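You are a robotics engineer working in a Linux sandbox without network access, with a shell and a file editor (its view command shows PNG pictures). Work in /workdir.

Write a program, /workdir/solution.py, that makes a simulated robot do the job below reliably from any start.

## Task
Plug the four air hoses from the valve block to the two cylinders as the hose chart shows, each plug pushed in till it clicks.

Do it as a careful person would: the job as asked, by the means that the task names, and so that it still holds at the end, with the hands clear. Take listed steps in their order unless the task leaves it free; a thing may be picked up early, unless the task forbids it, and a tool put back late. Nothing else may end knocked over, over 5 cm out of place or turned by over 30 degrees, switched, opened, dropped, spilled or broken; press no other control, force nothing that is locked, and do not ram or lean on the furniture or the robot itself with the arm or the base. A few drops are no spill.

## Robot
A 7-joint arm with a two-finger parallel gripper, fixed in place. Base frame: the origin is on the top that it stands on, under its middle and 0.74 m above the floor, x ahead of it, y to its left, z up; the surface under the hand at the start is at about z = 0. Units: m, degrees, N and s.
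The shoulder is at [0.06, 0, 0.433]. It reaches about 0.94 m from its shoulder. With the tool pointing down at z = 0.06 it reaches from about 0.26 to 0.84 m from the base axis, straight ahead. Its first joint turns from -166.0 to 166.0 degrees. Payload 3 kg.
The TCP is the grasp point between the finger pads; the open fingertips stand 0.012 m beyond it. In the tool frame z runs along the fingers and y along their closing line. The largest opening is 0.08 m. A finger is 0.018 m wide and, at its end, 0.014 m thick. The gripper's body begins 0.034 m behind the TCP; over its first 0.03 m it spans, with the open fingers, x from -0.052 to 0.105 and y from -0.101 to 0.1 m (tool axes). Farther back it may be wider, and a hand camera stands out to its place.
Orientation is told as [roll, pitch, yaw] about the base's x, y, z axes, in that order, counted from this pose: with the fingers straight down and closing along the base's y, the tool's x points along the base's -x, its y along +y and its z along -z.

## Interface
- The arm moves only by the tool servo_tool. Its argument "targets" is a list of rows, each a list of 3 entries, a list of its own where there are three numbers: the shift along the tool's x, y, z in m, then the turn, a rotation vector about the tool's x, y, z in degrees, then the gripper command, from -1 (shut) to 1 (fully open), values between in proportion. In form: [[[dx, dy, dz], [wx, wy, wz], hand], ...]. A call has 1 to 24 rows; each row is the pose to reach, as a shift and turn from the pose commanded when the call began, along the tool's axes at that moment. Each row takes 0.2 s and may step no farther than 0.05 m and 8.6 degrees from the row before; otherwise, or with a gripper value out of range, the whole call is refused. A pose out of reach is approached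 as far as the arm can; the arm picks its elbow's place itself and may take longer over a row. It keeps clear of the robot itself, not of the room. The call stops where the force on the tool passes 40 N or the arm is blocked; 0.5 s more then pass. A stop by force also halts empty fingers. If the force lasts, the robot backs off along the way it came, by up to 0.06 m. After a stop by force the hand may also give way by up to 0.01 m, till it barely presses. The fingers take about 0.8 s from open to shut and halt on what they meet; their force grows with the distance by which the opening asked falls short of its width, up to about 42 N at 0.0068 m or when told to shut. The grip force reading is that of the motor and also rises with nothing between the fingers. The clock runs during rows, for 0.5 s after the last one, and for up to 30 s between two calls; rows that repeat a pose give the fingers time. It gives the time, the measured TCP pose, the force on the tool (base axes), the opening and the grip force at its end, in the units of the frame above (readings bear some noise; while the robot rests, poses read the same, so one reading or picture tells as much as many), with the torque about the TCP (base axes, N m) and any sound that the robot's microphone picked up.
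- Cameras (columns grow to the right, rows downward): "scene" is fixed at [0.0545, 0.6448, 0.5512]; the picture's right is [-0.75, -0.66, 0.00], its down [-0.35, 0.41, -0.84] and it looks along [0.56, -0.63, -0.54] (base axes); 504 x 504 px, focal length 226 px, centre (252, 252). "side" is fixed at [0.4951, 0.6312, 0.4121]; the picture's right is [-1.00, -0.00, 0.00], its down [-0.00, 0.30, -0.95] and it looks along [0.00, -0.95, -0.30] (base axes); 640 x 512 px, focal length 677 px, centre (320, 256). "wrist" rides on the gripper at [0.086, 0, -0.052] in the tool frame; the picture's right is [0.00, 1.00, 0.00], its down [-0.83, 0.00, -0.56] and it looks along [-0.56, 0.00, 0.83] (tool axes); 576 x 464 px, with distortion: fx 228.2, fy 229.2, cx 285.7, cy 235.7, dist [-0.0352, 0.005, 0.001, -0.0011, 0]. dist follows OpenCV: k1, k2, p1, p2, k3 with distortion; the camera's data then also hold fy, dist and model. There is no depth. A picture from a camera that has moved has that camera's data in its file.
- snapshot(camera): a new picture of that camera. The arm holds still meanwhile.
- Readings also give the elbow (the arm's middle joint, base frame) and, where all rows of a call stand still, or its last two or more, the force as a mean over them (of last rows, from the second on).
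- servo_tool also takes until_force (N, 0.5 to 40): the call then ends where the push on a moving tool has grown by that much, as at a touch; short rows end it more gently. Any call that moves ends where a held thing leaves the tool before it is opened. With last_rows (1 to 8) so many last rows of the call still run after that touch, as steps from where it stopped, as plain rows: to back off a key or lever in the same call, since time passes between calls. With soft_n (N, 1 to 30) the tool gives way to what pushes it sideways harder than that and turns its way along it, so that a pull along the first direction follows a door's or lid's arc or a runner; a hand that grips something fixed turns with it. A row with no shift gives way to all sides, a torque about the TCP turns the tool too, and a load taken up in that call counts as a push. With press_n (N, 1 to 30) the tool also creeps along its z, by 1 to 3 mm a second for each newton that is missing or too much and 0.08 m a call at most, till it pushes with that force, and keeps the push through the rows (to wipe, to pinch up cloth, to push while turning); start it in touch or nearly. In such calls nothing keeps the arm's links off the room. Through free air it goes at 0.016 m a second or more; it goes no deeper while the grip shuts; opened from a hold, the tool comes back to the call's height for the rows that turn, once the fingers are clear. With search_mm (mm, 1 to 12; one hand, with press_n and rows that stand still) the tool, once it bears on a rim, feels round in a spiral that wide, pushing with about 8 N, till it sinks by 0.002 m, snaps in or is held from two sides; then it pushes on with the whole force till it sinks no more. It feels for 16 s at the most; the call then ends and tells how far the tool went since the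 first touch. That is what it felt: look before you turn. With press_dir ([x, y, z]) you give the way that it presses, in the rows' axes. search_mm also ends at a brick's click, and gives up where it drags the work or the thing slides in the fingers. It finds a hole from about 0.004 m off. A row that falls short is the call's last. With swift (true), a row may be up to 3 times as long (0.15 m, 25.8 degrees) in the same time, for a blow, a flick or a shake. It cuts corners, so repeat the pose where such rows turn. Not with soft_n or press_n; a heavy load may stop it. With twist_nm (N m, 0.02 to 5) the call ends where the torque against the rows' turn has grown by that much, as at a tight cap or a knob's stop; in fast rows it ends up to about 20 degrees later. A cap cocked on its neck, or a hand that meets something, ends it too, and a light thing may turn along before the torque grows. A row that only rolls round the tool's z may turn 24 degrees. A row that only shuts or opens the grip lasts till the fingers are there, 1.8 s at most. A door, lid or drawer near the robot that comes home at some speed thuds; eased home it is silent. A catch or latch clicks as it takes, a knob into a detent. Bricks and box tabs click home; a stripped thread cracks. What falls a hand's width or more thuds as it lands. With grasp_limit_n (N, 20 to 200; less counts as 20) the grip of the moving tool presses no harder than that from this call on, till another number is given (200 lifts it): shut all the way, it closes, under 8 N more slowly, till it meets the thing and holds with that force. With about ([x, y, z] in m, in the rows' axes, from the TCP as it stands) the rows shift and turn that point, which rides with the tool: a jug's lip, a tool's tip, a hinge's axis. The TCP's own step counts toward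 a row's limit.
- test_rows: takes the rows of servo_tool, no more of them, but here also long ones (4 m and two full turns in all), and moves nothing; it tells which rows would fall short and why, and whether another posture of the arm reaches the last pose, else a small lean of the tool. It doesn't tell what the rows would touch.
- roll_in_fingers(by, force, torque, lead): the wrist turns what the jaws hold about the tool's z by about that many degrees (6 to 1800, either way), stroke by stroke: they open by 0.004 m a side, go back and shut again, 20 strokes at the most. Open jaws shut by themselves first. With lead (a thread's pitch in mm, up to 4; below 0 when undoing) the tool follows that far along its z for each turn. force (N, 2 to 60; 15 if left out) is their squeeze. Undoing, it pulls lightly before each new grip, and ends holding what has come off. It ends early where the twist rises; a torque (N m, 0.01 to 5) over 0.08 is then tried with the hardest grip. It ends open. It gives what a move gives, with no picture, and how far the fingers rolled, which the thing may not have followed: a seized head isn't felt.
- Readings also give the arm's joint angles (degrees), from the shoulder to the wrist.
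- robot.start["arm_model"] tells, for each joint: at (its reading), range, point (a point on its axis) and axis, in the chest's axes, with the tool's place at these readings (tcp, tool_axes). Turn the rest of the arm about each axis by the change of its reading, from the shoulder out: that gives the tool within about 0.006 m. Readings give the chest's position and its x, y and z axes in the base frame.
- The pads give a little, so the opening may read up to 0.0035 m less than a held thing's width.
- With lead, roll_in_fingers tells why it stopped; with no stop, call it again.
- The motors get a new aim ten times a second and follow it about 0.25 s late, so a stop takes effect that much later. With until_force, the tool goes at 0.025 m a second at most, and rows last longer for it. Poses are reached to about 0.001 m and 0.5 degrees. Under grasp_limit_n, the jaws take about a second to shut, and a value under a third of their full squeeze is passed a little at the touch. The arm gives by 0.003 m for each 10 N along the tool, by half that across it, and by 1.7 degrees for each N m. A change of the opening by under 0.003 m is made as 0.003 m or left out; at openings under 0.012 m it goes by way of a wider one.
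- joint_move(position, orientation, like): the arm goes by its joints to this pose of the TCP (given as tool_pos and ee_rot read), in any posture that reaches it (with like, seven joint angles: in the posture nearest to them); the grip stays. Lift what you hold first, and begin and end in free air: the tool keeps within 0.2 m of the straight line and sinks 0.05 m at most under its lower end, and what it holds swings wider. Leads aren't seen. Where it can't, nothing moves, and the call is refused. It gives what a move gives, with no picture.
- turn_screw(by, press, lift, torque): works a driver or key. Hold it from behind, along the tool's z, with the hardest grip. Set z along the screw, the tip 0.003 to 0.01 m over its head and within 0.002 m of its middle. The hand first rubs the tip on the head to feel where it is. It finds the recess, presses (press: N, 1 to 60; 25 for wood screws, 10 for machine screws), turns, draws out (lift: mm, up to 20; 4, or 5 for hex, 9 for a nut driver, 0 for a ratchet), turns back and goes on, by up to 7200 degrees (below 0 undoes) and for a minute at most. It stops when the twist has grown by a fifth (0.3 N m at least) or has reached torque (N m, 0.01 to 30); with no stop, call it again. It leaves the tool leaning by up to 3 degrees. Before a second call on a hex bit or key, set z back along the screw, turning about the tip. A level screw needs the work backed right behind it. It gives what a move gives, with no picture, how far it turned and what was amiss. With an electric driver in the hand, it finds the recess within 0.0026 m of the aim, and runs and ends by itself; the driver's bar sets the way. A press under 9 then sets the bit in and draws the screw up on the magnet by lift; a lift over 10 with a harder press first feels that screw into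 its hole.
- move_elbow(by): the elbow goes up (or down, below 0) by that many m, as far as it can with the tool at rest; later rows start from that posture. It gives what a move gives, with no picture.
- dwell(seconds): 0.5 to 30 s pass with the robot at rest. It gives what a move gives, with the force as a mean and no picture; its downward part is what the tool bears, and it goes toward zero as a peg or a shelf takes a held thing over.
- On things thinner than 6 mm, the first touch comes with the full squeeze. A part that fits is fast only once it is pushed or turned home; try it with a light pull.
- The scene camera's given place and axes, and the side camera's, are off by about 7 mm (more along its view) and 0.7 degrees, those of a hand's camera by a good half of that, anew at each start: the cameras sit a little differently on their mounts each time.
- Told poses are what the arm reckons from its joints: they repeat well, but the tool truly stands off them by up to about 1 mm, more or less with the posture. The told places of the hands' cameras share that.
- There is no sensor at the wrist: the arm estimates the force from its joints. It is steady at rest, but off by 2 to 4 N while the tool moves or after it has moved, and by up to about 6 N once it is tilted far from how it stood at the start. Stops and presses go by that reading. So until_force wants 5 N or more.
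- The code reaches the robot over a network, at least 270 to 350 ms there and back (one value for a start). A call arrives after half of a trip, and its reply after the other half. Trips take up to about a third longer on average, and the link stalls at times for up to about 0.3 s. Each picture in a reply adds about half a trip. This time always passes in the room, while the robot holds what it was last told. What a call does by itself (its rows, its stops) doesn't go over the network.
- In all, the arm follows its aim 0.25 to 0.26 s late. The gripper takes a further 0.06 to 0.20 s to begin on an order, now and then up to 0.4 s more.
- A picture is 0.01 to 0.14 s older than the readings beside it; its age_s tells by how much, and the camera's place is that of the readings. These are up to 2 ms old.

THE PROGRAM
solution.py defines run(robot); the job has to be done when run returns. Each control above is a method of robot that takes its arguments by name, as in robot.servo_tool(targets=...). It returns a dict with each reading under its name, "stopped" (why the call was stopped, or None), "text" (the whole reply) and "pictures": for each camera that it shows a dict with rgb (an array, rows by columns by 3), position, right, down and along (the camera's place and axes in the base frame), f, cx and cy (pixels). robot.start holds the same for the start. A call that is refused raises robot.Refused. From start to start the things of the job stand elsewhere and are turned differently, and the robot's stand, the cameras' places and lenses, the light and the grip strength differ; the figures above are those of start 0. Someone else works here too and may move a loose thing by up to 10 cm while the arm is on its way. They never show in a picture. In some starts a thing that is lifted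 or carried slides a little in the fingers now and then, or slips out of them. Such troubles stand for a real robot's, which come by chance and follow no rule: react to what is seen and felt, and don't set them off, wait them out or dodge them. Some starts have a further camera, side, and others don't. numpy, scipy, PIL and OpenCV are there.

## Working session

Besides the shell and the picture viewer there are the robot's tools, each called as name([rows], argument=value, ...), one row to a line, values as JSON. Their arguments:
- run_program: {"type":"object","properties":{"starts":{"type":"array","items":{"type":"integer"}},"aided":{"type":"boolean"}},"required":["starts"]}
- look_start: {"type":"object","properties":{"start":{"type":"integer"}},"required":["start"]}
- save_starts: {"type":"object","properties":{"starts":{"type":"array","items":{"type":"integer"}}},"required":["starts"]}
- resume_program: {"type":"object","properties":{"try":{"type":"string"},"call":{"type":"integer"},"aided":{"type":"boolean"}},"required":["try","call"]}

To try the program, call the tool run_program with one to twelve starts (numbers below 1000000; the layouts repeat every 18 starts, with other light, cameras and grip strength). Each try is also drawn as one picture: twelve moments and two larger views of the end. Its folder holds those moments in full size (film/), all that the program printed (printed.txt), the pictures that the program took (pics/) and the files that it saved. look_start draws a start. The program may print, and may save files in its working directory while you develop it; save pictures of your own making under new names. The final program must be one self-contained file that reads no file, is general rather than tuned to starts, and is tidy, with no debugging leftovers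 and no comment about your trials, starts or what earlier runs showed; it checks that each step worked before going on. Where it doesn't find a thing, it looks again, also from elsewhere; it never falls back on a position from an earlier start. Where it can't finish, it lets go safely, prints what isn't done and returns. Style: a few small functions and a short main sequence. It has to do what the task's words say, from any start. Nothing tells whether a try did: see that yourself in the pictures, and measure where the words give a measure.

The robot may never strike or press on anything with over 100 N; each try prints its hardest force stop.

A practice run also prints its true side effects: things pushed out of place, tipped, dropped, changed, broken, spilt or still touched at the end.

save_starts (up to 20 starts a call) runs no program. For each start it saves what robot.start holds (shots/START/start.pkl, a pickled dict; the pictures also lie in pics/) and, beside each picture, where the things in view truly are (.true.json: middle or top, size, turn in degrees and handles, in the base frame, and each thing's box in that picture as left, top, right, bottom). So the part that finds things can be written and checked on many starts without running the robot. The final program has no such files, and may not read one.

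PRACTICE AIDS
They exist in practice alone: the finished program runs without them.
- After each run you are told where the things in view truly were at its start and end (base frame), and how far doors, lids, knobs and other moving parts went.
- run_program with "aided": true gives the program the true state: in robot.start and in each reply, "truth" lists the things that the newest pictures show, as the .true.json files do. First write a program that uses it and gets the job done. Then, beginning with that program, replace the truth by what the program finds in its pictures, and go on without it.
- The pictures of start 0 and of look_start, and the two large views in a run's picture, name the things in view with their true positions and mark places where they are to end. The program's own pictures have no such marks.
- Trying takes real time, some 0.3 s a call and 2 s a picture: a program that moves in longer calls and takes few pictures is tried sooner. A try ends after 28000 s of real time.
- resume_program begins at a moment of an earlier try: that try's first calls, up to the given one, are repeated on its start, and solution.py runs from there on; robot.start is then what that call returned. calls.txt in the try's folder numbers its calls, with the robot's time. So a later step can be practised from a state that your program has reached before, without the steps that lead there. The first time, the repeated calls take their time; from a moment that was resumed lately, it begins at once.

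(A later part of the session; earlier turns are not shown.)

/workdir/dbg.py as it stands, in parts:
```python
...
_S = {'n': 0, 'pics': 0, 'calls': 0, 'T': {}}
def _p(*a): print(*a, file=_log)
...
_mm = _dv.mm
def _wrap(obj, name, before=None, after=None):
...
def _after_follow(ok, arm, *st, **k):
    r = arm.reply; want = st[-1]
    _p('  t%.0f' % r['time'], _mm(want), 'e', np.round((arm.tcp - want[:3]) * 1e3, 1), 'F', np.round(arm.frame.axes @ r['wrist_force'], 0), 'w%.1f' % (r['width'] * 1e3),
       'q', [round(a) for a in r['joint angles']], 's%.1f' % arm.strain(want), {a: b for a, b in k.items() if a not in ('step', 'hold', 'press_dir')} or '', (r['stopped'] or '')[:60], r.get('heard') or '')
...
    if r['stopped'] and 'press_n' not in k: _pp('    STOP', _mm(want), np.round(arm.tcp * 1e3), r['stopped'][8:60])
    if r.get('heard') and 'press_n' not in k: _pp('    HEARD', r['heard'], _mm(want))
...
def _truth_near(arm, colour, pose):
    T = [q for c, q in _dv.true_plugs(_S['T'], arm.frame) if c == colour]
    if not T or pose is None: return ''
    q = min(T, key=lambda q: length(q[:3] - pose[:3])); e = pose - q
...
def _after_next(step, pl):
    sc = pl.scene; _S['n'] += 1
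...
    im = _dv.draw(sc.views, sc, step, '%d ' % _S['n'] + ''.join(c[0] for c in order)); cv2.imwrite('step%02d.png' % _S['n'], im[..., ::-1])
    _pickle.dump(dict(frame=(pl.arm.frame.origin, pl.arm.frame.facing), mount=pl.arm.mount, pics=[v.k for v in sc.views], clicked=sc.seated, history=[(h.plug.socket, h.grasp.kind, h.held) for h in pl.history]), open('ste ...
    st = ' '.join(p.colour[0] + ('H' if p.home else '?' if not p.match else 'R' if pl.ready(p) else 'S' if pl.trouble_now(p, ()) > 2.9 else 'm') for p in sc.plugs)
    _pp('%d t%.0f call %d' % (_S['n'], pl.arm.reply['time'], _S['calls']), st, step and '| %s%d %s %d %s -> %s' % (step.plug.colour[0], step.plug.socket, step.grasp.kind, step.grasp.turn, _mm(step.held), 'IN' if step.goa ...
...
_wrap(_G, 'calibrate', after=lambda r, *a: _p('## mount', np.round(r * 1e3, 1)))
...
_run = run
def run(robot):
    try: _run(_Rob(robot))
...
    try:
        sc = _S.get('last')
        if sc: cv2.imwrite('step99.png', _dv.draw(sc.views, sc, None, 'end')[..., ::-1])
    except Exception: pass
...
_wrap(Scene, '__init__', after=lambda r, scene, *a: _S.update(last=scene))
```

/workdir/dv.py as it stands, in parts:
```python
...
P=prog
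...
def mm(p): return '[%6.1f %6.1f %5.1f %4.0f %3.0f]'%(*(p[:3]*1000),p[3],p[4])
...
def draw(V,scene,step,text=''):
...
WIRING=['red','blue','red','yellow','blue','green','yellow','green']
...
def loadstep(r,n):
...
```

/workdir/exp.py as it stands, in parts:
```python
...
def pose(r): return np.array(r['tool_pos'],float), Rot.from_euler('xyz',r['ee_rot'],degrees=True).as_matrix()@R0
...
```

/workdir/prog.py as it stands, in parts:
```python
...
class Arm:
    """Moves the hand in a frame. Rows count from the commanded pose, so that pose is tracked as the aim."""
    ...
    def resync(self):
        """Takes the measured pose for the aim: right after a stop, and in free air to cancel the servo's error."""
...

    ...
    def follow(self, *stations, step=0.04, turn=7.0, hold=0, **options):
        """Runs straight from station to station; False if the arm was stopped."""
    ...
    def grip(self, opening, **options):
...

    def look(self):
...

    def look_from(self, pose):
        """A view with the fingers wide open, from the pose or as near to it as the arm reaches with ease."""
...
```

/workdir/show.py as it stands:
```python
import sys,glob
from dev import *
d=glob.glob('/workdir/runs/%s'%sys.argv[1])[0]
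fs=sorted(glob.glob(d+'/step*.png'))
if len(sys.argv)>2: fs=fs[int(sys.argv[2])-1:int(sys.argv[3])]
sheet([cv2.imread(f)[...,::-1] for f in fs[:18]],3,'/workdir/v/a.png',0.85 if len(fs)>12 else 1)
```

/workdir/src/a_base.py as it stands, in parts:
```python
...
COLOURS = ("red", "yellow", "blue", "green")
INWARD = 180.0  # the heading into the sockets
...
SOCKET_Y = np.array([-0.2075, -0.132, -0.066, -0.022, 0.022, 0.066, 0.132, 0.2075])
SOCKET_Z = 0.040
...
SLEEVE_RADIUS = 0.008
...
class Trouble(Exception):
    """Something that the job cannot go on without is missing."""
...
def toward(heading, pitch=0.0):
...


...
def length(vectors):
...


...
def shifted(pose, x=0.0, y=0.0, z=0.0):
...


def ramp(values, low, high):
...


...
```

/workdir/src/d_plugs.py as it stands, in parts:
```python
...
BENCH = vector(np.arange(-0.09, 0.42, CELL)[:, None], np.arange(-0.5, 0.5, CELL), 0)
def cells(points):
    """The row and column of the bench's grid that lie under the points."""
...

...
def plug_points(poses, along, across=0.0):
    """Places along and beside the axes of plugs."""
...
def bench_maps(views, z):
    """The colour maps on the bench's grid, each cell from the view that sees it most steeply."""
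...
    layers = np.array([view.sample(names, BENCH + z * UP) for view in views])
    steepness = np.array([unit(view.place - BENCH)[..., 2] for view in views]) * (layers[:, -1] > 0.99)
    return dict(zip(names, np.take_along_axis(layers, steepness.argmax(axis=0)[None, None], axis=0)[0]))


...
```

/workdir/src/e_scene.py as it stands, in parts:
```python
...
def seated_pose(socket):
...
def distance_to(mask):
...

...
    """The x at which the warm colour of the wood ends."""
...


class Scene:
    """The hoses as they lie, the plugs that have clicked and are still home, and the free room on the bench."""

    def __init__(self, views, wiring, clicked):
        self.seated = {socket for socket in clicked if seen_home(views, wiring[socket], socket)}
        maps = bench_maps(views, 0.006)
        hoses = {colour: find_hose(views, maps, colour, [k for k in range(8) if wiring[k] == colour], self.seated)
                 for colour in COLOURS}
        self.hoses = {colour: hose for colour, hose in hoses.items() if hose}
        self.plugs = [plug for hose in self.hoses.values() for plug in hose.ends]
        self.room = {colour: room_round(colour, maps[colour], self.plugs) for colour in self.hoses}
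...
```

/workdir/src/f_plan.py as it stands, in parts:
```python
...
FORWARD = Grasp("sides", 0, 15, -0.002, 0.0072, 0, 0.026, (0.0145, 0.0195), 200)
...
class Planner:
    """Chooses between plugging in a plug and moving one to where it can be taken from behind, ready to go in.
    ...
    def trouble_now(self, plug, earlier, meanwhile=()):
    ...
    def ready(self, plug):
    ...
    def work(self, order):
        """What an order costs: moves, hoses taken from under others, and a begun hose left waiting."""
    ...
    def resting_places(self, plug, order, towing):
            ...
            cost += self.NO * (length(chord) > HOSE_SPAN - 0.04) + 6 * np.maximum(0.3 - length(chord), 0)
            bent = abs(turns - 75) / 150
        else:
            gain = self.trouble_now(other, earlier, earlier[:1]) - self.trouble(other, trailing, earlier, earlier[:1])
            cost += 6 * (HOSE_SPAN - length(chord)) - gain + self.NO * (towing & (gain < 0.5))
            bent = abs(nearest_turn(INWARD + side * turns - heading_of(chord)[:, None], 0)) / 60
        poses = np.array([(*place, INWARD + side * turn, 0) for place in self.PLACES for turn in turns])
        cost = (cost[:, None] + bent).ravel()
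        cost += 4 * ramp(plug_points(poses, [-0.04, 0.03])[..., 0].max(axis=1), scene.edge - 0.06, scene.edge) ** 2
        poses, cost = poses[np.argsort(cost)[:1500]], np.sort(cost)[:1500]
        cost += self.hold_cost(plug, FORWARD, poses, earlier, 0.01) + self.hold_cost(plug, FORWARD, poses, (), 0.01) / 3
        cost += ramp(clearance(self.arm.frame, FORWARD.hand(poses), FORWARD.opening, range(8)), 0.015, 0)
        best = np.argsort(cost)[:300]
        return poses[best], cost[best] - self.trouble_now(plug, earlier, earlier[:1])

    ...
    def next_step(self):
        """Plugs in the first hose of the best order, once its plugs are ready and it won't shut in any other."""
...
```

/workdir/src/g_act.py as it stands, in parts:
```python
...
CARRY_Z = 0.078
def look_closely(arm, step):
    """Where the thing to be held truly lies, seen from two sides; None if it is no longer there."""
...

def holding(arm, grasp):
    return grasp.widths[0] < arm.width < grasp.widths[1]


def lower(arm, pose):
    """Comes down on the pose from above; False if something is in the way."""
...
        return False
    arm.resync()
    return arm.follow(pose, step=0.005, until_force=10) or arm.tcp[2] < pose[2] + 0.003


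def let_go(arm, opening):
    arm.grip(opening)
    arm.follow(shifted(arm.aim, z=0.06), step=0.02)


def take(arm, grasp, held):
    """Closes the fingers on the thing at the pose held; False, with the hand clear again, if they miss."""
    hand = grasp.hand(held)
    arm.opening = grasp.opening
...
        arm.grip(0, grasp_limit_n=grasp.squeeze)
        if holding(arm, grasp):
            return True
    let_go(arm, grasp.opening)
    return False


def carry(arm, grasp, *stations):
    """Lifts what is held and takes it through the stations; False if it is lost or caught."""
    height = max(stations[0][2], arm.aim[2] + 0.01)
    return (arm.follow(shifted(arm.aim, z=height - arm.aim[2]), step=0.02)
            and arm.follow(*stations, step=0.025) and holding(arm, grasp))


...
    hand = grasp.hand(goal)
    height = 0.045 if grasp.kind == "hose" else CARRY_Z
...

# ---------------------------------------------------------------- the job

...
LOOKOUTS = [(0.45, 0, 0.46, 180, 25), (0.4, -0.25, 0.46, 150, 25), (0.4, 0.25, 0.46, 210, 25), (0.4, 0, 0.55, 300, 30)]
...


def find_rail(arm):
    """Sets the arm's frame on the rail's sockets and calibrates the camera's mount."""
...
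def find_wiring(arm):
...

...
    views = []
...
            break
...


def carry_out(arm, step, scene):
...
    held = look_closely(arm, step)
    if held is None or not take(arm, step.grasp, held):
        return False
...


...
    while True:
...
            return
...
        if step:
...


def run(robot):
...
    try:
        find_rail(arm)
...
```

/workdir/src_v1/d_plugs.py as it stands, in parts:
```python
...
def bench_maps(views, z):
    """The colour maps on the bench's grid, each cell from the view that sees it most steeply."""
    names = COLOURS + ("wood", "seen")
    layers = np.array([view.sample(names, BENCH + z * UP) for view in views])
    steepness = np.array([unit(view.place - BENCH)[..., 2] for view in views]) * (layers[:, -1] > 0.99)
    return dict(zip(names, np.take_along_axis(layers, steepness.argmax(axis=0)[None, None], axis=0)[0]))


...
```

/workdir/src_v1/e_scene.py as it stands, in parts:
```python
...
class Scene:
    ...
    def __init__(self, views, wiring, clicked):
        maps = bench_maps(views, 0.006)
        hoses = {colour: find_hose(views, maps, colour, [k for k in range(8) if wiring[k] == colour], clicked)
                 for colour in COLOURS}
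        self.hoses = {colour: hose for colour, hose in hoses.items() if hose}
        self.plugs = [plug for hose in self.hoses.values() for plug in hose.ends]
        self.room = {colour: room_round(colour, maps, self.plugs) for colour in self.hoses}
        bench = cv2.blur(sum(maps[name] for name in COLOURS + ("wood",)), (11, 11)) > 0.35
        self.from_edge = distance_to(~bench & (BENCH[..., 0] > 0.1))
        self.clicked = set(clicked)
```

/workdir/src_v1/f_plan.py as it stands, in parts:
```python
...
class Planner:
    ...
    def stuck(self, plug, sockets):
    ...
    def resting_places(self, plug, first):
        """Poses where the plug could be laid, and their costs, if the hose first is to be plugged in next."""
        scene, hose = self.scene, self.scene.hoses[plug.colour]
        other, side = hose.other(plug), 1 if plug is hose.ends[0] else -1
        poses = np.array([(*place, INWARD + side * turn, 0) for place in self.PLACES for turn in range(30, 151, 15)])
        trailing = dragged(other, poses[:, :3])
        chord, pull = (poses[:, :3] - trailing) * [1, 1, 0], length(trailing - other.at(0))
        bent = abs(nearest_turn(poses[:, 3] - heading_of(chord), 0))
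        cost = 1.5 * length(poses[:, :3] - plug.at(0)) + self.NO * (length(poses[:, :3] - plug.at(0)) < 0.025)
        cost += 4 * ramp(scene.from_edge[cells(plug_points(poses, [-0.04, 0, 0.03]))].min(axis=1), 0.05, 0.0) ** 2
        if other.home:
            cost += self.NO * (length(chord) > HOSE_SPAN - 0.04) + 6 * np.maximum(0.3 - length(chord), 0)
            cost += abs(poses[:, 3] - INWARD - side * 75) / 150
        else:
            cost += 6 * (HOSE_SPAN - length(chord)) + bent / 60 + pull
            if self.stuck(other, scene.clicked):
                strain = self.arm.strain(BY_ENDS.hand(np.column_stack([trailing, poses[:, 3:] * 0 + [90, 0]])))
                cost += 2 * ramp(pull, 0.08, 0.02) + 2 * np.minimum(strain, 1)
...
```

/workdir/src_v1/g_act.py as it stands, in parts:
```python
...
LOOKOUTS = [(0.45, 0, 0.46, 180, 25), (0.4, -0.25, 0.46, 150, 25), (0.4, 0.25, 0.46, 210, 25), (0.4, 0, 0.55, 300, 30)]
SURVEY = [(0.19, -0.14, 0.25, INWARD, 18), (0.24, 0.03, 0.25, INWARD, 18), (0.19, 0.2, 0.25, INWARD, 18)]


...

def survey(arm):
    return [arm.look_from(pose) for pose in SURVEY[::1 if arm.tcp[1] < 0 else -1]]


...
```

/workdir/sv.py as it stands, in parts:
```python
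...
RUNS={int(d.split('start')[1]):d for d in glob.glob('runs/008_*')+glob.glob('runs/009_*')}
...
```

View /workdir/v/a.png

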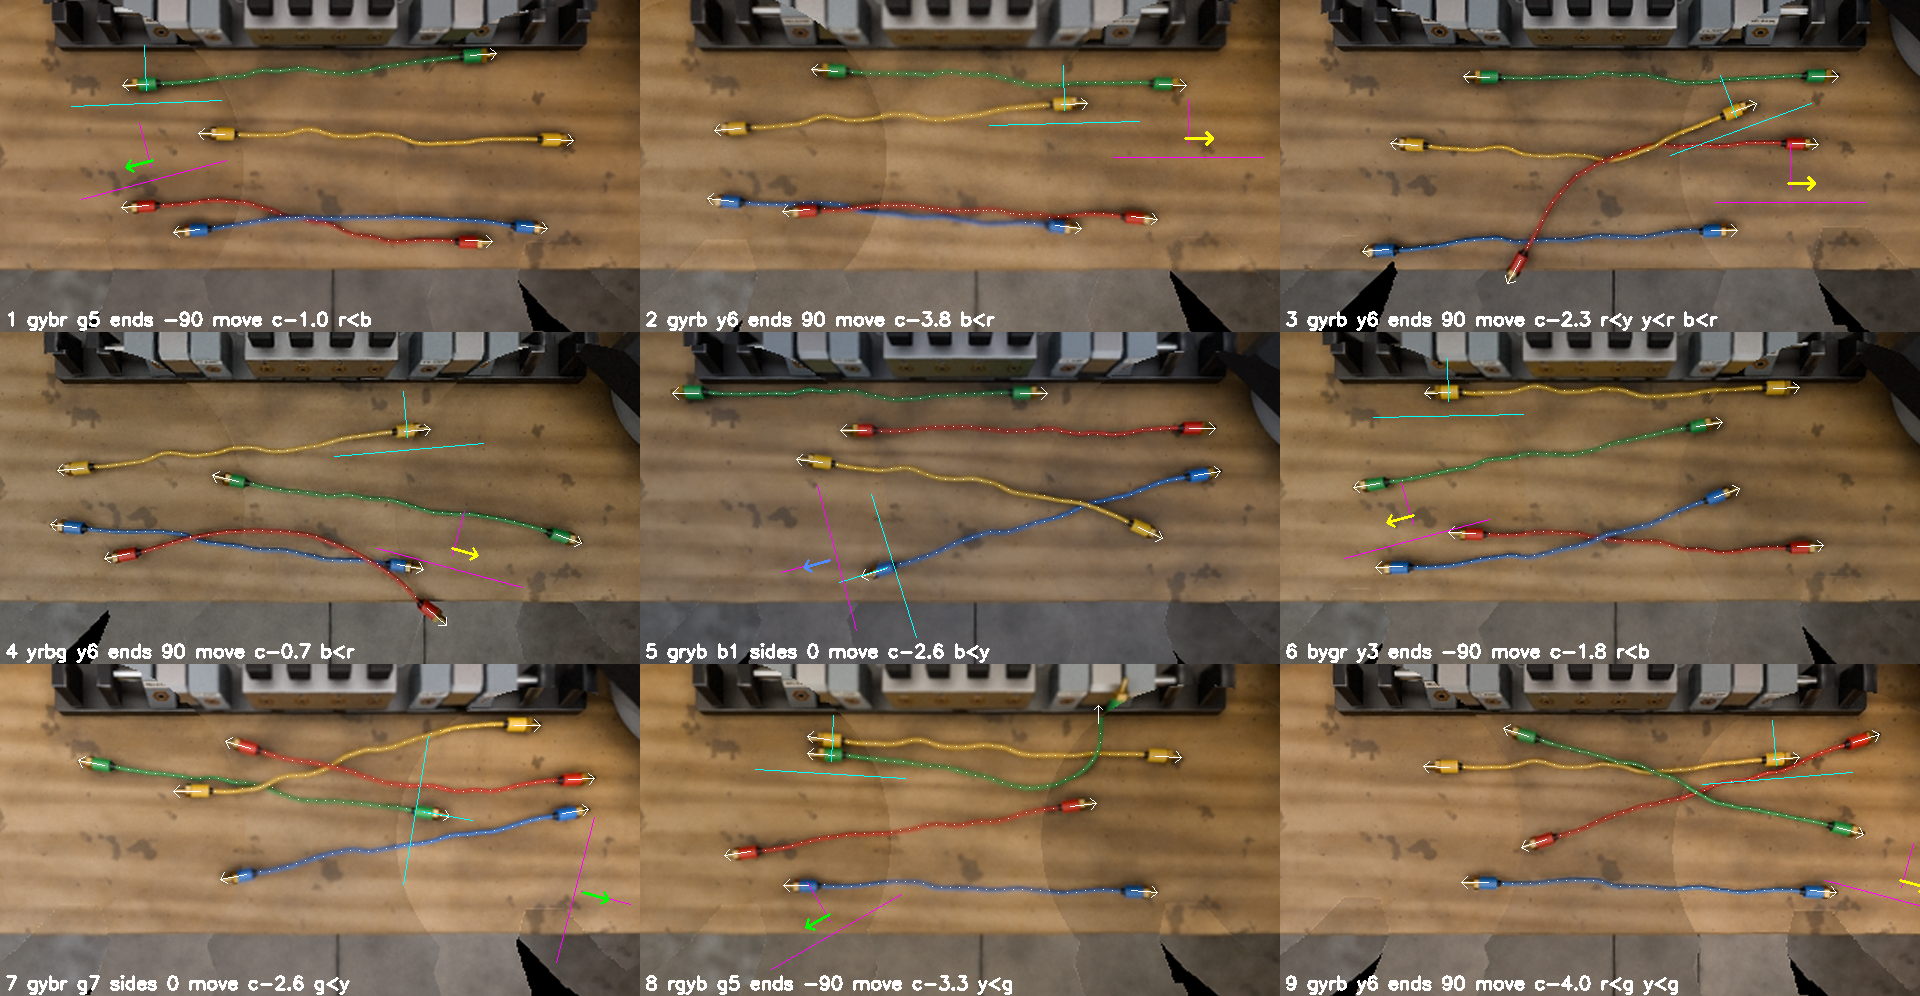

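View /workdir/v/b.png

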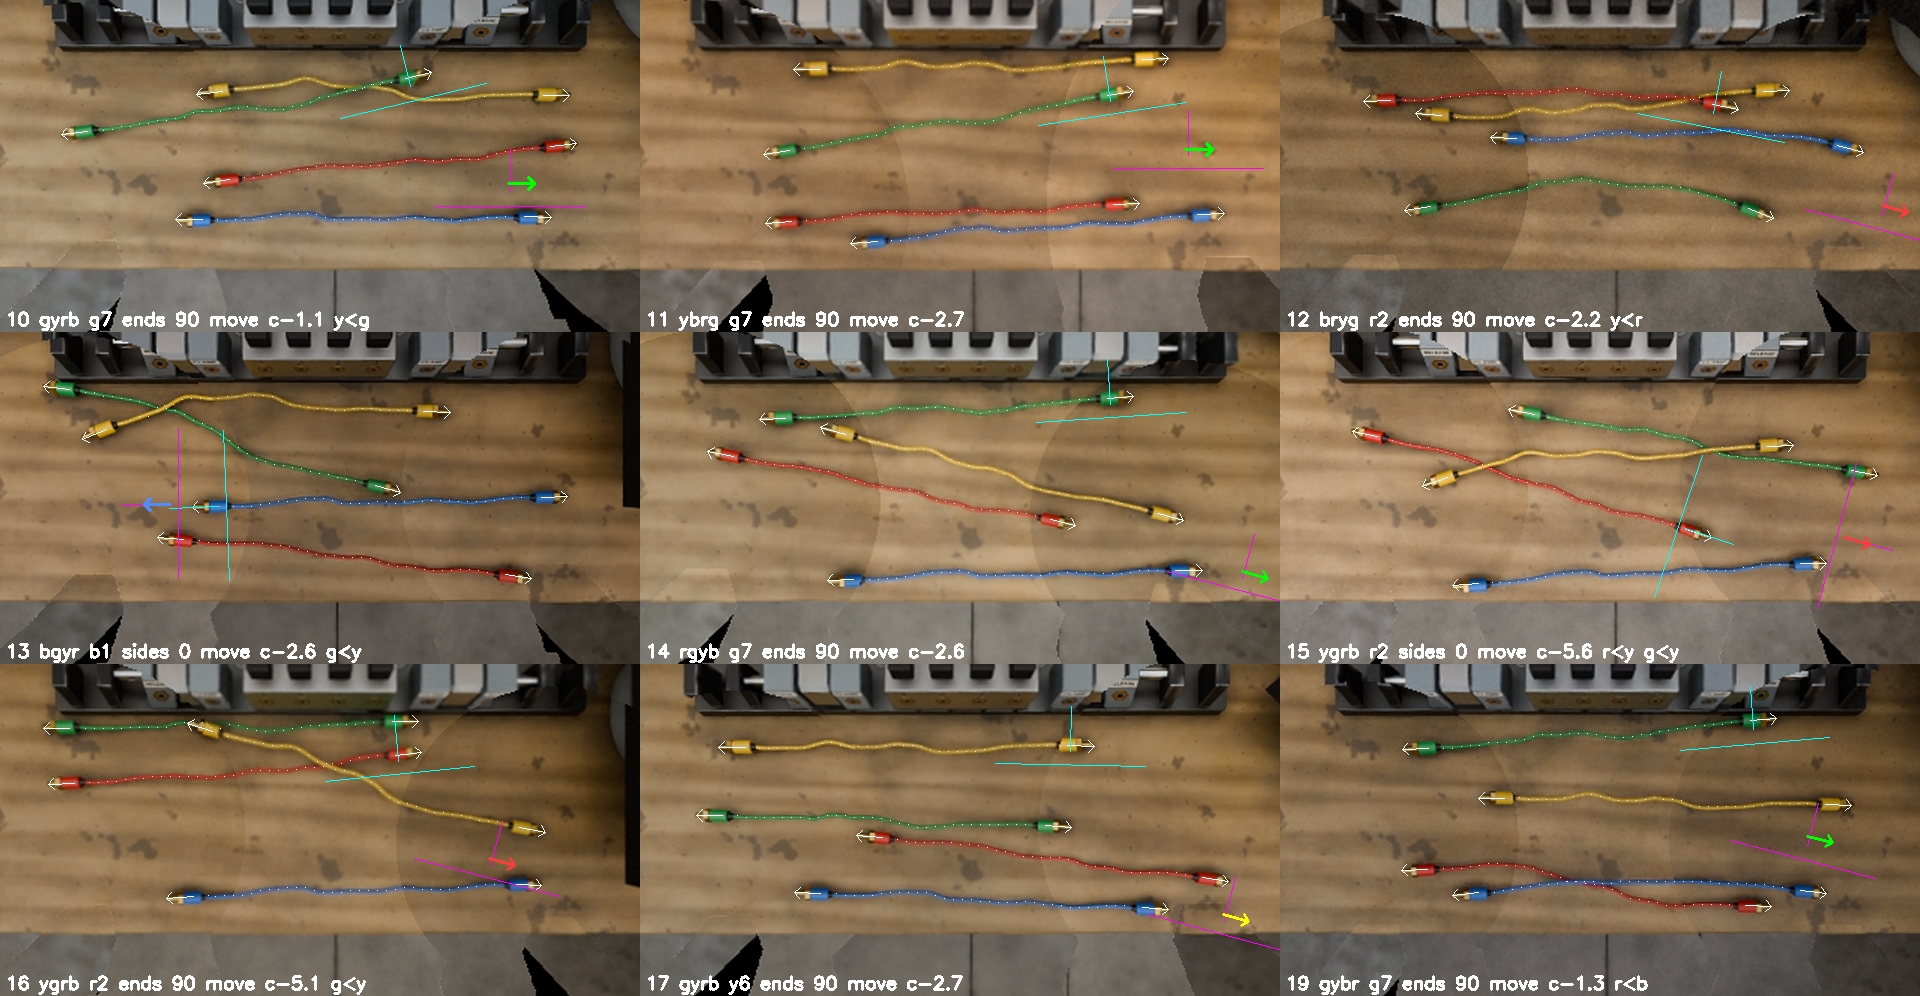

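```bash
cd /workdir && python3 - <<'EOF'
p='src/e_scene.py';s=open(p).read()
s=s.replace("""        bench = cv2.blur(sum(maps[name] for name in COLOURS + ("wood",)), (11, 11)) > 0.35
        self.from_edge = distance_to(~bench & (BENCH[..., 0] > 0.1))
""","""        self.edge = bench_edge(maps)
""")
s=s.replace("""class Scene:""","""def bench_edge(maps):
    \"\"\"The x at which the warm colour of the wood ends.\"\"\"
    warmth = np.median(maps["brass"], axis=1)
    fall = (warmth[:-8] - warmth[8:]) * (BENCH[4:-4, 0, 0] > 0.15)
    return BENCH[fall.argmax() + 4, 0, 0]


class Scene:""")
open(p,'w').write(s)
p='src/d_plugs.py';s=open(p).read()
s=s.replace("""names = COLOURS + ("wood", "seen")""","""names = COLOURS + ("brass", "seen")""")
open(p,'w').write(s)
p='src/f_plan.py';s=open(p).read()
s=s.replace("""ramp(scene.from_edge[cells(plug_points(poses, [-0.04, 0, 0.03]))].min(axis=1), 0.05, 0.0) ** 2""","""ramp(plug_points(poses, [-0.04, 0.03])[..., 0].max(axis=1), scene.edge - 0.06, scene.edge) ** 2""")
open(p,'w').write(s)
p='src/g_act.py';s=open(p).read()
a=s.index("def holding(arm, grasp):");b=s.index("# ---------------------------------------------------------------- the job")
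s=s[:a]+'''def holding(arm, grasp):
    return grasp.widths[0] < arm.width < grasp.widths[1]


def lower(arm, pose):
    """Comes down on the pose from above; False if something is in the way."""
    if not arm.follow(shifted(pose, z=0.02), hold=1):
        return False
    arm.resync()
    return arm.follow(pose, step=0.005, until_force=10) or arm.tcp[2] < pose[2] + 0.003


def let_go(arm, opening):
    arm.grip(opening)
    arm.follow(shifted(arm.aim, z=0.06), step=0.02)


def take(arm, grasp, held):
    """Closes the fingers on the thing at the pose held; False, with the hand clear again, if they miss."""
    hand = grasp.hand(held)
    arm.opening = grasp.opening
    if arm.follow(shifted(hand, z=0.08)) and lower(arm, hand):
        arm.grip(0, grasp_limit_n=grasp.squeeze)
        if holding(arm, grasp):
            return True
    let_go(arm, grasp.opening)
    return False


def carry(arm, grasp, *stations):
    """Lifts what is held and takes it through the stations; False if it is lost or caught."""
    height = max(stations[0][2], arm.aim[2] + 0.01)
    return (arm.follow(shifted(arm.aim, z=height - arm.aim[2]), step=0.02)
            and arm.follow(*stations, step=0.025) and holding(arm, grasp))


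def lay_down(arm, grasp, goal, *by_way_of):
    """Lays what is held at the pose goal; False if it is lost, or caught and set down on the way."""
    hand = grasp.hand(goal)
    height = 0.045 if grasp.kind == "hose" else CARRY_Z
    arrived = holding(arm, grasp) and carry(arm, grasp, *by_way_of, shifted(hand, z=height - hand[2]))
    if arm.width > 0.002:
        lower(arm, shifted(arm.aim, z=hand[2] + 0.001 - arm.aim[2]))
    let_go(arm, grasp.opening)
    return arrived


def way_round(start, plug, scene):
    """Stations to the front of the plug's socket, outside the loops in between so that its hose doesn't hook them."""
    other = scene.hoses[plug.colour].other(plug)
    front = np.array([0.08, SOCKET_Y[plug.socket], CARRY_Z, INWARD, FORWARD.lean])
    low, high = sorted((start[1], front[1]))
    between = any(low - 0.02 < SOCKET_Y[socket] < high + 0.02 for socket in scene.seated - {other.socket})
    stations = np.linspace(start, front, 5)[1:]
    stations[:, 0], stations[:, 2] = 0.25 if between else np.maximum(stations[:, 0], 0.13), CARRY_Z
    if other.home:
        leash = np.sqrt(np.maximum(0.34 ** 2 - (stations[:, 1] - other.pose[1]) ** 2, 0))
        stations[:, 0] = np.minimum(stations[:, 0], np.maximum(leash, start[0]))
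    return [*stations, front]


def push_home(arm, front):
    """Feels for the socket from the pose front and pushes till the plug clicks."""
    for rise in (0, 0.007, -0.007):
        arm.follow(shifted(front, x=0.01, z=rise), step=0.02, hold=1)
        arm.resync()
        if not holding(arm, FORWARD):
            return False
        arm.follow(shifted(front, z=rise), step=0.005)
        arm.follow(arm.aim, hold=2, press_n=30, search_mm=8, press_dir=(arm.aim_axes @ toward(INWARD)).tolist())
        if "snap" in str(arm.reply.get("heard")):
            return True
    arm.follow(shifted(front, x=0.04), step=0.02)
    return False


def plug_in(arm, plug, held, scene):
    """Takes the plug in the fingers to its socket and clicks it home; if that fails, it is laid back."""
    front = np.array([0.0365, SOCKET_Y[plug.socket], SOCKET_Z + arm.tcp[2] - held[2], INWARD, FORWARD.lean])
    in_socket, stations = length(held[:3] - seated_pose(plug.socket)[:3]) < 0.02, way_round(arm.aim, plug, scene)
    arrived = in_socket or carry(arm, FORWARD, *stations)
    if arrived and push_home(arm, front):
        let_go(arm, FORWARD.opening)
        return True
    back = np.array([0.16, held[1], SLEEVE_RADIUS, INWARD, 0]) if in_socket else held
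    lay_down(arm, FORWARD, back, *(stations[::-1] if arrived else ()))
    return False


'''+s[b:]
s=s.replace("""SURVEY = [(0.19, -0.14, 0.25, INWARD, 18), (0.24, 0.03, 0.25, INWARD, 18), (0.19, 0.2, 0.25, INWARD, 18)]
""","""SURVEYS = [[(0.19, -0.14, 0.25, INWARD, 18), (0.24, 0.03, 0.25, INWARD, 18), (0.19, 0.2, 0.25, INWARD, 18)],
           [(0.3, -0.2, 0.22, INWARD + 30, 25), (0.16, -0.05, 0.2, INWARD, 25), (0.3, 0.25, 0.22, INWARD - 30, 25)]]
""")
a=s.index("def survey(arm):")
s=s[:a]+'''def survey(arm, wiring, clicked):
    """The scene on the bench, looked at again from elsewhere if a plug is missing in it."""
    views = []
    for stations in SURVEYS:
        views += [arm.look_from(pose) for pose in stations[::1 if arm.tcp[1] < 0 else -1]]
        scene = Scene(views, wiring, clicked)
        if scene.seated == clicked and sum(plug.match > 0 for plug in scene.plugs) == len(wiring):
            break
    return scene


def carry_out(arm, step, scene):
    """Does one step and ends with the hand empty; False if it didn't work."""
    held = look_closely(arm, step)
    if held is None or not take(arm, step.grasp, held):
        return False
    return plug_in(arm, step.plug, held, scene) if step.goal is None else lay_down(arm, step.grasp, step.goal)


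def plug_hoses(arm, wiring, seated):
    """Looks, chooses a step and does it, till every plug has clicked and is seen in its socket."""
    history, idle = [], 0
    while True:
        scene = survey(arm, wiring, seated)
        seated &= scene.seated
        if len(seated) == len(wiring):
            return
        if idle == 3 or len(history) == MOST_STEPS:
            raise Trouble("the remaining plugs couldn't be brought to their sockets")
        step = Planner(arm, scene, history).next_step()
        idle = 0 if step else idle + 1
        if step:
            history.append(step)
            if carry_out(arm, step, scene) and step.goal is None:
                seated.add(step.plug.socket)


def run(robot):
    arm, seated = Arm(robot), set()
    try:
        find_rail(arm)
        wiring = find_wiring(arm)
        plug_hoses(arm, wiring, seated)
        print("All four hoses are plugged in.")
    except (Trouble, robot.Refused) as trouble:
        print(f"Not done: {trouble}. Empty sockets, from the left:", [k + 1 for k in range(8) if k not in seated])
        let_go(arm, max(arm.opening, FORWARD.opening))
'''
s=s.replace("""LOOKOUTS = [""","""MOST_STEPS = 50
LOOKOUTS = [""")
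open(p,'w').write(s)

p='dbg.py';s=open(p).read()
s=s.replace("clicked=sc.clicked, failures=dict(pl.failures))","clicked=sc.seated, history=[(h.plug.socket, h.grasp.kind, h.held) for h in pl.history])")
s=s.replace("""'R' if pl.ready(p) else 'S' if pl.stuck(p, sc.clicked) else 'm'""","""'R' if pl.ready(p) else 'S' if pl.trouble_now(p, ()) > 2.9 else 'm'""")
s=s.replace("""    im = _dv.draw(sc.views, sc, step, '%d' % _S['n'])""","""    order = min(permutations(set(sc.hoses) - set(pl.loops)), key=pl.work)
    im = _dv.draw(sc.views, sc, step, '%d ' % _S['n'] + ''.join(c[0] for c in order))""")
s=s.replace("def _pp(*a): print(*a); _p('##', *a)","def _pp(*a): _p('#!', *a)")
s=s.replace("""    _pp('steps', _S['n'], 'calls', _S['calls'])""","""    _pp('steps', _S['n'], 'calls', _S['calls'], 'real %.0f s' % (_time.time() - _t0)); print('steps', _S['n'])""")
s=s.replace("_run = run\n","""MOST_STEPS = 26
_t0 = _time.time()
def _before_follow(arm, *st, **k):
    if 'press_n' in k: arm.look(); _p('## inhand pic', _S['pics'], _truth_near(arm, _S['plug'].colour, seated_pose(_S['plug'].socket) + [0.0173, 0, 0, 0, 0]))
_wrap(Arm, 'follow', before=_before_follow)
_wrap(_G, 'carry_out', before=lambda arm, step, sc: _S.update(plug=step.plug))
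_run = run
""")
s=s.replace("""    if r['stopped'] and 'press_n' not in k: _pp(""","""    if 'press_n' in k: _p('## press', np.round((arm.tcp - want[:3]) * 1e3, 1), r.get('heard'), 'w%.1f' % (r['width'] * 1e3), str(r['stopped'])[17:70])
    if r['stopped'] and 'press_n' not in k: _pp(""").replace("r['stopped'][:90]","r['stopped'][8:60]")
s=s.replace("r['stopped'] or '', r.get","(r['stopped'] or '')[:60], r.get")
s=s.replace("    except Exception: _pp(_tb.format_exc())","    except Exception: _pp(_tb.format_exc()); print(_tb.format_exc())")
open(p,'w').write(s)
EOF
python3 build.py dbg.py && python3 - <<'EOF'
from dv import *
print([round(float(P.bench_edge(P.bench_maps(views(s,(2,8,9)),0.006))),3) for s in sorted(RUNS)])
for n in (1,3,5,6):
    V,arm,d=loadstep('011_*',n);sc=P.Scene(V,WIRING,d['clicked']);st=P.Planner(arm,sc,[]).next_step()
    print(sc.edge,sc.seated,st.plug.colour,st.plug.socket,st.grasp.kind,mm(st.held),st.goal is not None and mm(st.goal),st.cost)
EOF
```

```text
[0.298, 0.298, 0.298, 0.3, 0.3, 0.298, 0.3, 0.298, 0.302, 0.298, 0.3, 0.298, 0.3, 0.3, 0.3, 0.3, 0.3, 0.298]
0.2960000000000004 set() green 7 ends [  62.9  196.0   8.0   97   0] [ 135.0  300.0   8.0   90   0] -2.707749146667949
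0.2960000000000004 {1} blue 4 ends [ 229.9  198.0   8.0   81   0] [ 165.0  175.0   8.0  105   0] -0.9967528564257097
0.2960000000000004 {1, 4} red 2 sides [ 208.0  202.9   8.0   90   0] [ 225.0  300.0   8.0   90   0] -2.8414170892759194
0.2960000000000004 {1, 4} red 2 sides [ 207.8  203.0   8.0   90   0] [ 240.0  300.0   8.0   90   0] -2.781541762686648
```

run_program(starts=[11,6,8,3], aided=true)

```text
start 11: the program ran to its end; ended at 831 s after 491 calls; force stops 1, the hardest at 61 N; side effects: none; picture: runs/012_start11/film.png
truly, at the start (base frame, m): blue air hose middle [0.592, -0.111, 0.003]; blue hose plug middle [0.763, -0.255, 0.008], turned -47.0 degrees; blue hose plug middle [0.421, 0.034, 0.008], turned -45.0 degrees; red air hose middle [0.658, -0.205, 0.003]; red hose plug middle [0.825, -0.355, 0.008], turned -45.0 degrees; red hose plug middle [0.491, -0.056, 0.008], turned -50.0 degrees; green air hose middle [0.577, -0.294, 0.003]; green hose plug middle [0.76, -0.423, 0.008], turned -39.0 degrees; green hose plug middle [0.394, -0.165, 0.008], turned -37.0 degrees; yellow air hose middle [0.491, -0.318, 0.003]; yellow hose plug middle [0.654, -0.472, 0.008], turned -57.0 degrees; yellow hose plug middle [0.328, -0.165, 0.008], turned -51.0 degrees
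truly, at the end (base frame, m): blue air hose middle [0.623, -0.303, 0.022]; blue hose plug middle [0.596, -0.439, 0.04], turned -126.0 degrees; blue hose plug middle [0.487, -0.33, 0.04], turned 135.0 degrees; red air hose middle [0.461, -0.227, 0.033]; red hose plug middle [0.346, -0.127, 0.009], turned -80.0 degrees; red hose plug middle [0.55, -0.391, 0.04], turned -40.0 degrees; green air hose middle [0.483, -0.164, 0.02]; green hose plug middle [0.456, -0.299, 0.04], turned -105.0 degrees; green hose plug middle [0.356, -0.199, 0.04], turned 100.0 degrees; yellow air hose middle [0.54, -0.223, 0.018]; yellow hose plug middle [0.518, -0.361, 0.04], turned -117.0 degrees; yellow hose plug middle [0.409, -0.252, 0.04], turned 54.0 degrees
Not done: the remaining plugs couldn't be brought to their sockets. Empty sockets, from the left: [1]
steps 26

start 6: the program ran to its end; ended at 1299 s after 679 calls; force stops 2, the hardest at 47 N; side effects: none; picture: runs/012_start6/film.png
truly, at the start (base frame, m): blue air hose middle [0.545, -0.236, 0.005]; blue hose plug middle [0.723, -0.371, 0.008], turned -74.0 degrees; blue hose plug middle [0.348, -0.131, 0.008], turned 1.0 degrees; red air hose middle [0.473, -0.167, 0.003]; red hose plug middle [0.622, -0.333, 0.008], turned -48.0 degrees; red hose plug middle [0.32, -0.004, 0.008], turned -46.0 degrees; green air hose middle [0.484, -0.341, 0.003]; green hose plug middle [0.667, -0.47, 0.008], turned -38.0 degrees; green hose plug middle [0.3, -0.213, 0.008], turned -37.0 degrees; yellow air hose middle [0.353, -0.332, 0.003]; yellow hose plug middle [0.513, -0.488, 0.008], turned -58.0 degrees; yellow hose plug middle [0.192, -0.176, 0.008], turned -52.0 degrees
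truly, at the end (base frame, m): blue air hose middle [0.479, -0.303, 0.019]; blue hose plug middle [0.455, -0.439, 0.04], turned -46.0 degrees; blue hose plug middle [0.346, -0.33, 0.04], turned 123.0 degrees; red air hose middle [0.482, -0.16, 0.003]; red hose plug middle [0.623, -0.334, 0.008], turned -61.0 degrees; red hose plug middle [0.322, -0.006, 0.008], turned -37.0 degrees; green air hose middle [0.53, -0.267, 0.005]; green hose plug middle [0.662, -0.446, 0.008], turned -106.0 degrees; green hose plug middle [0.38, -0.104, 0.008], turned -1.0 degrees; yellow air hose middle [0.401, -0.223, 0.021]; yellow hose plug middle [0.377, -0.361, 0.04], turned 136.0 degrees; yellow hose plug middle [0.268, -0.252, 0.04], turned 135.0 degrees
Not done: the remaining plugs couldn't be brought to their sockets. Empty sockets, from the left: [1, 3, 6, 8]
steps 26

start 8: the program ran to its end; ended at 735 s after 422 calls; force stops 0; side effects: none; picture: runs/012_start8/film.png
truly, at the start (base frame, m): blue air hose middle [0.581, -0.177, 0.003]; blue hose plug middle [0.737, -0.338, 0.008], turned -53.0 degrees; blue hose plug middle [0.426, -0.016, 0.008], turned -50.0 degrees; red air hose middle [0.582, -0.29, 0.003]; red hose plug middle [0.762, -0.424, 0.008], turned -40.0 degrees; red hose plug middle [0.403, -0.156, 0.008], turned -45.0 degrees; green air hose middle [0.449, -0.273, 0.008]; green hose plug middle [0.591, -0.438, 0.008], turned 44.0 degrees; green hose plug middle [0.301, -0.216, 0.063], turned -26.0 degrees; yellow air hose middle [0.427, -0.287, 0.003]; yellow hose plug middle [0.578, -0.453, 0.008], turned -59.0 degrees; yellow hose plug middle [0.276, -0.122, 0.008], turned -55.0 degrees
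truly, at the end (base frame, m): blue air hose middle [0.56, -0.317, 0.02]; blue hose plug middle [0.525, -0.439, 0.04], turned 155.0 degrees; blue hose plug middle [0.417, -0.33, 0.04], turned -44.0 degrees; red air hose middle [0.549, -0.352, 0.021]; red hose plug middle [0.579, -0.493, 0.04], turned 136.0 degrees; red hose plug middle [0.479, -0.392, 0.04], turned 137.0 degrees; green air hose middle [0.434, -0.221, 0.024]; green hose plug middle [0.386, -0.299, 0.04], turned -46.0 degrees; green hose plug middle [0.285, -0.199, 0.04], turned -46.0 degrees; yellow air hose middle [0.469, -0.222, 0.022]; yellow hose plug middle [0.448, -0.361, 0.04], turned -141.0 degrees; yellow hose plug middle [0.339, -0.252, 0.04], turned 90.0 degrees
All four hoses are plugged in.
steps 21

start 3: the program ran to its end; ended at 1057 s after 585 calls; force stops 1, the hardest at 48 N; side effects: none; picture: runs/012_start3/film.png
truly, at the start (base frame, m): blue air hose middle [0.617, -0.185, 0.003]; blue hose plug middle [0.785, -0.334, 0.008], turned -46.0 degrees; blue hose plug middle [0.45, -0.036, 0.008], turned -46.0 degrees; red air hose middle [0.467, -0.168, 0.005]; red hose plug middle [0.673, -0.191, 0.008], turned -166.0 degrees; red hose plug middle [0.292, -0.04, 0.008], turned -93.0 degrees; green air hose middle [0.368, -0.243, 0.003]; green hose plug middle [0.527, -0.4, 0.008], turned -48.0 degrees; green hose plug middle [0.209, -0.085, 0.008], turned -47.0 degrees; yellow air hose middle [0.504, -0.247, 0.004]; yellow hose plug middle [0.659, -0.406, 0.008], turned -81.0 degrees; yellow hose plug middle [0.319, -0.13, 0.008], turned 157.0 degrees
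truly, at the end (base frame, m): blue air hose middle [0.514, -0.266, 0.021]; blue hose plug middle [0.49, -0.404, 0.04], turned 136.0 degrees; blue hose plug middle [0.381, -0.295, 0.04], turned 28.0 degrees; red air hose middle [0.551, -0.261, 0.016]; red hose plug middle [0.544, -0.457, 0.04], turned 137.0 degrees; red hose plug middle [0.536, -0.172, 0.012], turned 149.0 degrees; green air hose middle [0.521, -0.212, 0.006]; green hose plug middle [0.68, -0.37, 0.008], turned 131.0 degrees; green hose plug middle [0.36, -0.057, 0.008], turned -37.0 degrees; yellow air hose middle [0.444, -0.199, 0.021]; yellow hose plug middle [0.412, -0.326, 0.04], turned 174.0 degrees; yellow hose plug middle [0.304, -0.217, 0.04], turned -33.0 degrees
Not done: the remaining plugs couldn't be brought to their sockets. Empty sockets, from the left: [1, 3, 6, 8]
steps 26
```

```bash
cd /workdir && cat > ev.sh <<'EOF'
grep '^#!' runs/$1/log.txt | sed -e 's/^#! //' -e 's/\.[0-9]\b//g' -e 's/  */ /g' -e 's/\[ /[/g' -e 's/ t[0-9]* call / c/' | cut -c1-${2:-130}
EOF
bash ev.sh 012_start11 | grep -v 'STOP.*force on the tool changed' ; python3 show.py 012_start11 1 18
```

```text
1 c24 rS rm yS ym bR bR gS gm | g7 ends 90 [62 196 8 97 0] -> [135 300 8 90 0]
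2 c44 rS rm yS ym bR bR gR gR | y6 ends 90 [16 242 8 91 0] -> [90 400 8 90 0]
3 c64 rS rm ym yR bR bR gR gR | r2 ends 90 [207 203 8 90 0] -> [180 275 8 90 0]
4 c84 rR rR ym yR bR bR gR gR | y3 ends -90 [36 -26 8 259 0] -> [165 -25 8 270 0]
5 c104 rR rR yR yR bR bR gR gm | y3 sides 0 [163 -24 8 271 0] -> IN
6 c126 rR rR yH yR bR bR gR gm | y6 sides 0 [101 335 8 106 -0] -> IN
7 c148 rR rR yH yH bR bR gR gR | g7 sides 0 [134 297 8 90 0] -> IN
8 c170 rR rR yH yH bR bR gR gH | g5 sides 0 [124 -132 8 251 0] -> IN
9 c192 rR rR yH yH bR bR gH gH | r2 sides 0 [179 273 8 88 0] -> IN
10 c214 rS rH yH yH bR bR gH gH | r0 hose 0 [236 -156 3 270 0] -> [219 421 3 255 0]
 STOP [219 421 45 255 5] [208. 114. 50.] in row 14: the force on the tool passed its limit at
 carry failed w 4
11 c234 rm rH yH yH bR bR gH gH | r0 ends -90 [226 27 8 297 -2] -> [180 250 8 255 0]
12 c254 rR rH yH yH bR bR gH gH | r0 sides 0 [165 244 9 302 2] -> IN
 carry failed w 15
13 c277 rm rH yH yH bR bR gH gH | r0 ends -90 [166 246 8 318 0] -> [165 275 8 255 0]
14 c297 rR rH yH yH bR bR gH gH | r0 sides 0 [149 266 9 310 5] -> IN
 carry failed w 14
15 c320 rm rH yH yH bR bR gH gH | r0 ends -90 [143 259 9 330 5] -> [120 250 8 255 0]
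16 c340 rm rH yH yH bR bR gH gH | r0 sides -180 [110 245 9 312 0] -> [120 275 8 255 0]
 take failed
17 c355 rm rH yH yH bR bR gH gH | r0 ends -90 [117 254 8 318 3] -> [120 300 8 255 0]
18 c375 rm rH yH yH bR bR gH gH | r0 ends 90 [45 267 8 113 0] -> [135 300 8 225 0]
 close: none
19 c385 rm rH yH yH bR bR gH gH | r0 ends 90 [45 266 8 113 0] -> [135 300 8 225 0]
 close: none
20 c395 rm rH yH yH bR bR gH gH | r0 ends 90 [46 267 8 113 0] -> [135 300 8 225 0]
 close: none
21 c405 rm rH yH yH bR bR gH gH | r0 ends 90 [45 267 8 115 0] -> [135 300 8 225 0]
 close: none
22 c415 rS rH yH yH bR bR gH gH | r0 ends 90 [45 267 8 114 0] -> [135 300 8 225 0]
 close: none
23 c425 rS rH yH yH bR bR gH gH | r0 ends 90 [46 267 8 115 -0] -> [135 300 8 225 0]
 close: none
24 c435 rS rH yH yH bR bR gH gH | b1 sides 0 [256 -111 7 276 0] -> IN
25 c457 rS rH yH yH bH bR gH gH | b4 sides 0 [228 201 8 76 0] -> IN
26 c479 rS rH yH yH bH bH gH gH | r0 ends 90 [47 267 8 118 -2] -> [135 300 8 225 0]
 close: none
steps 26 calls 491 real 1102 s
```

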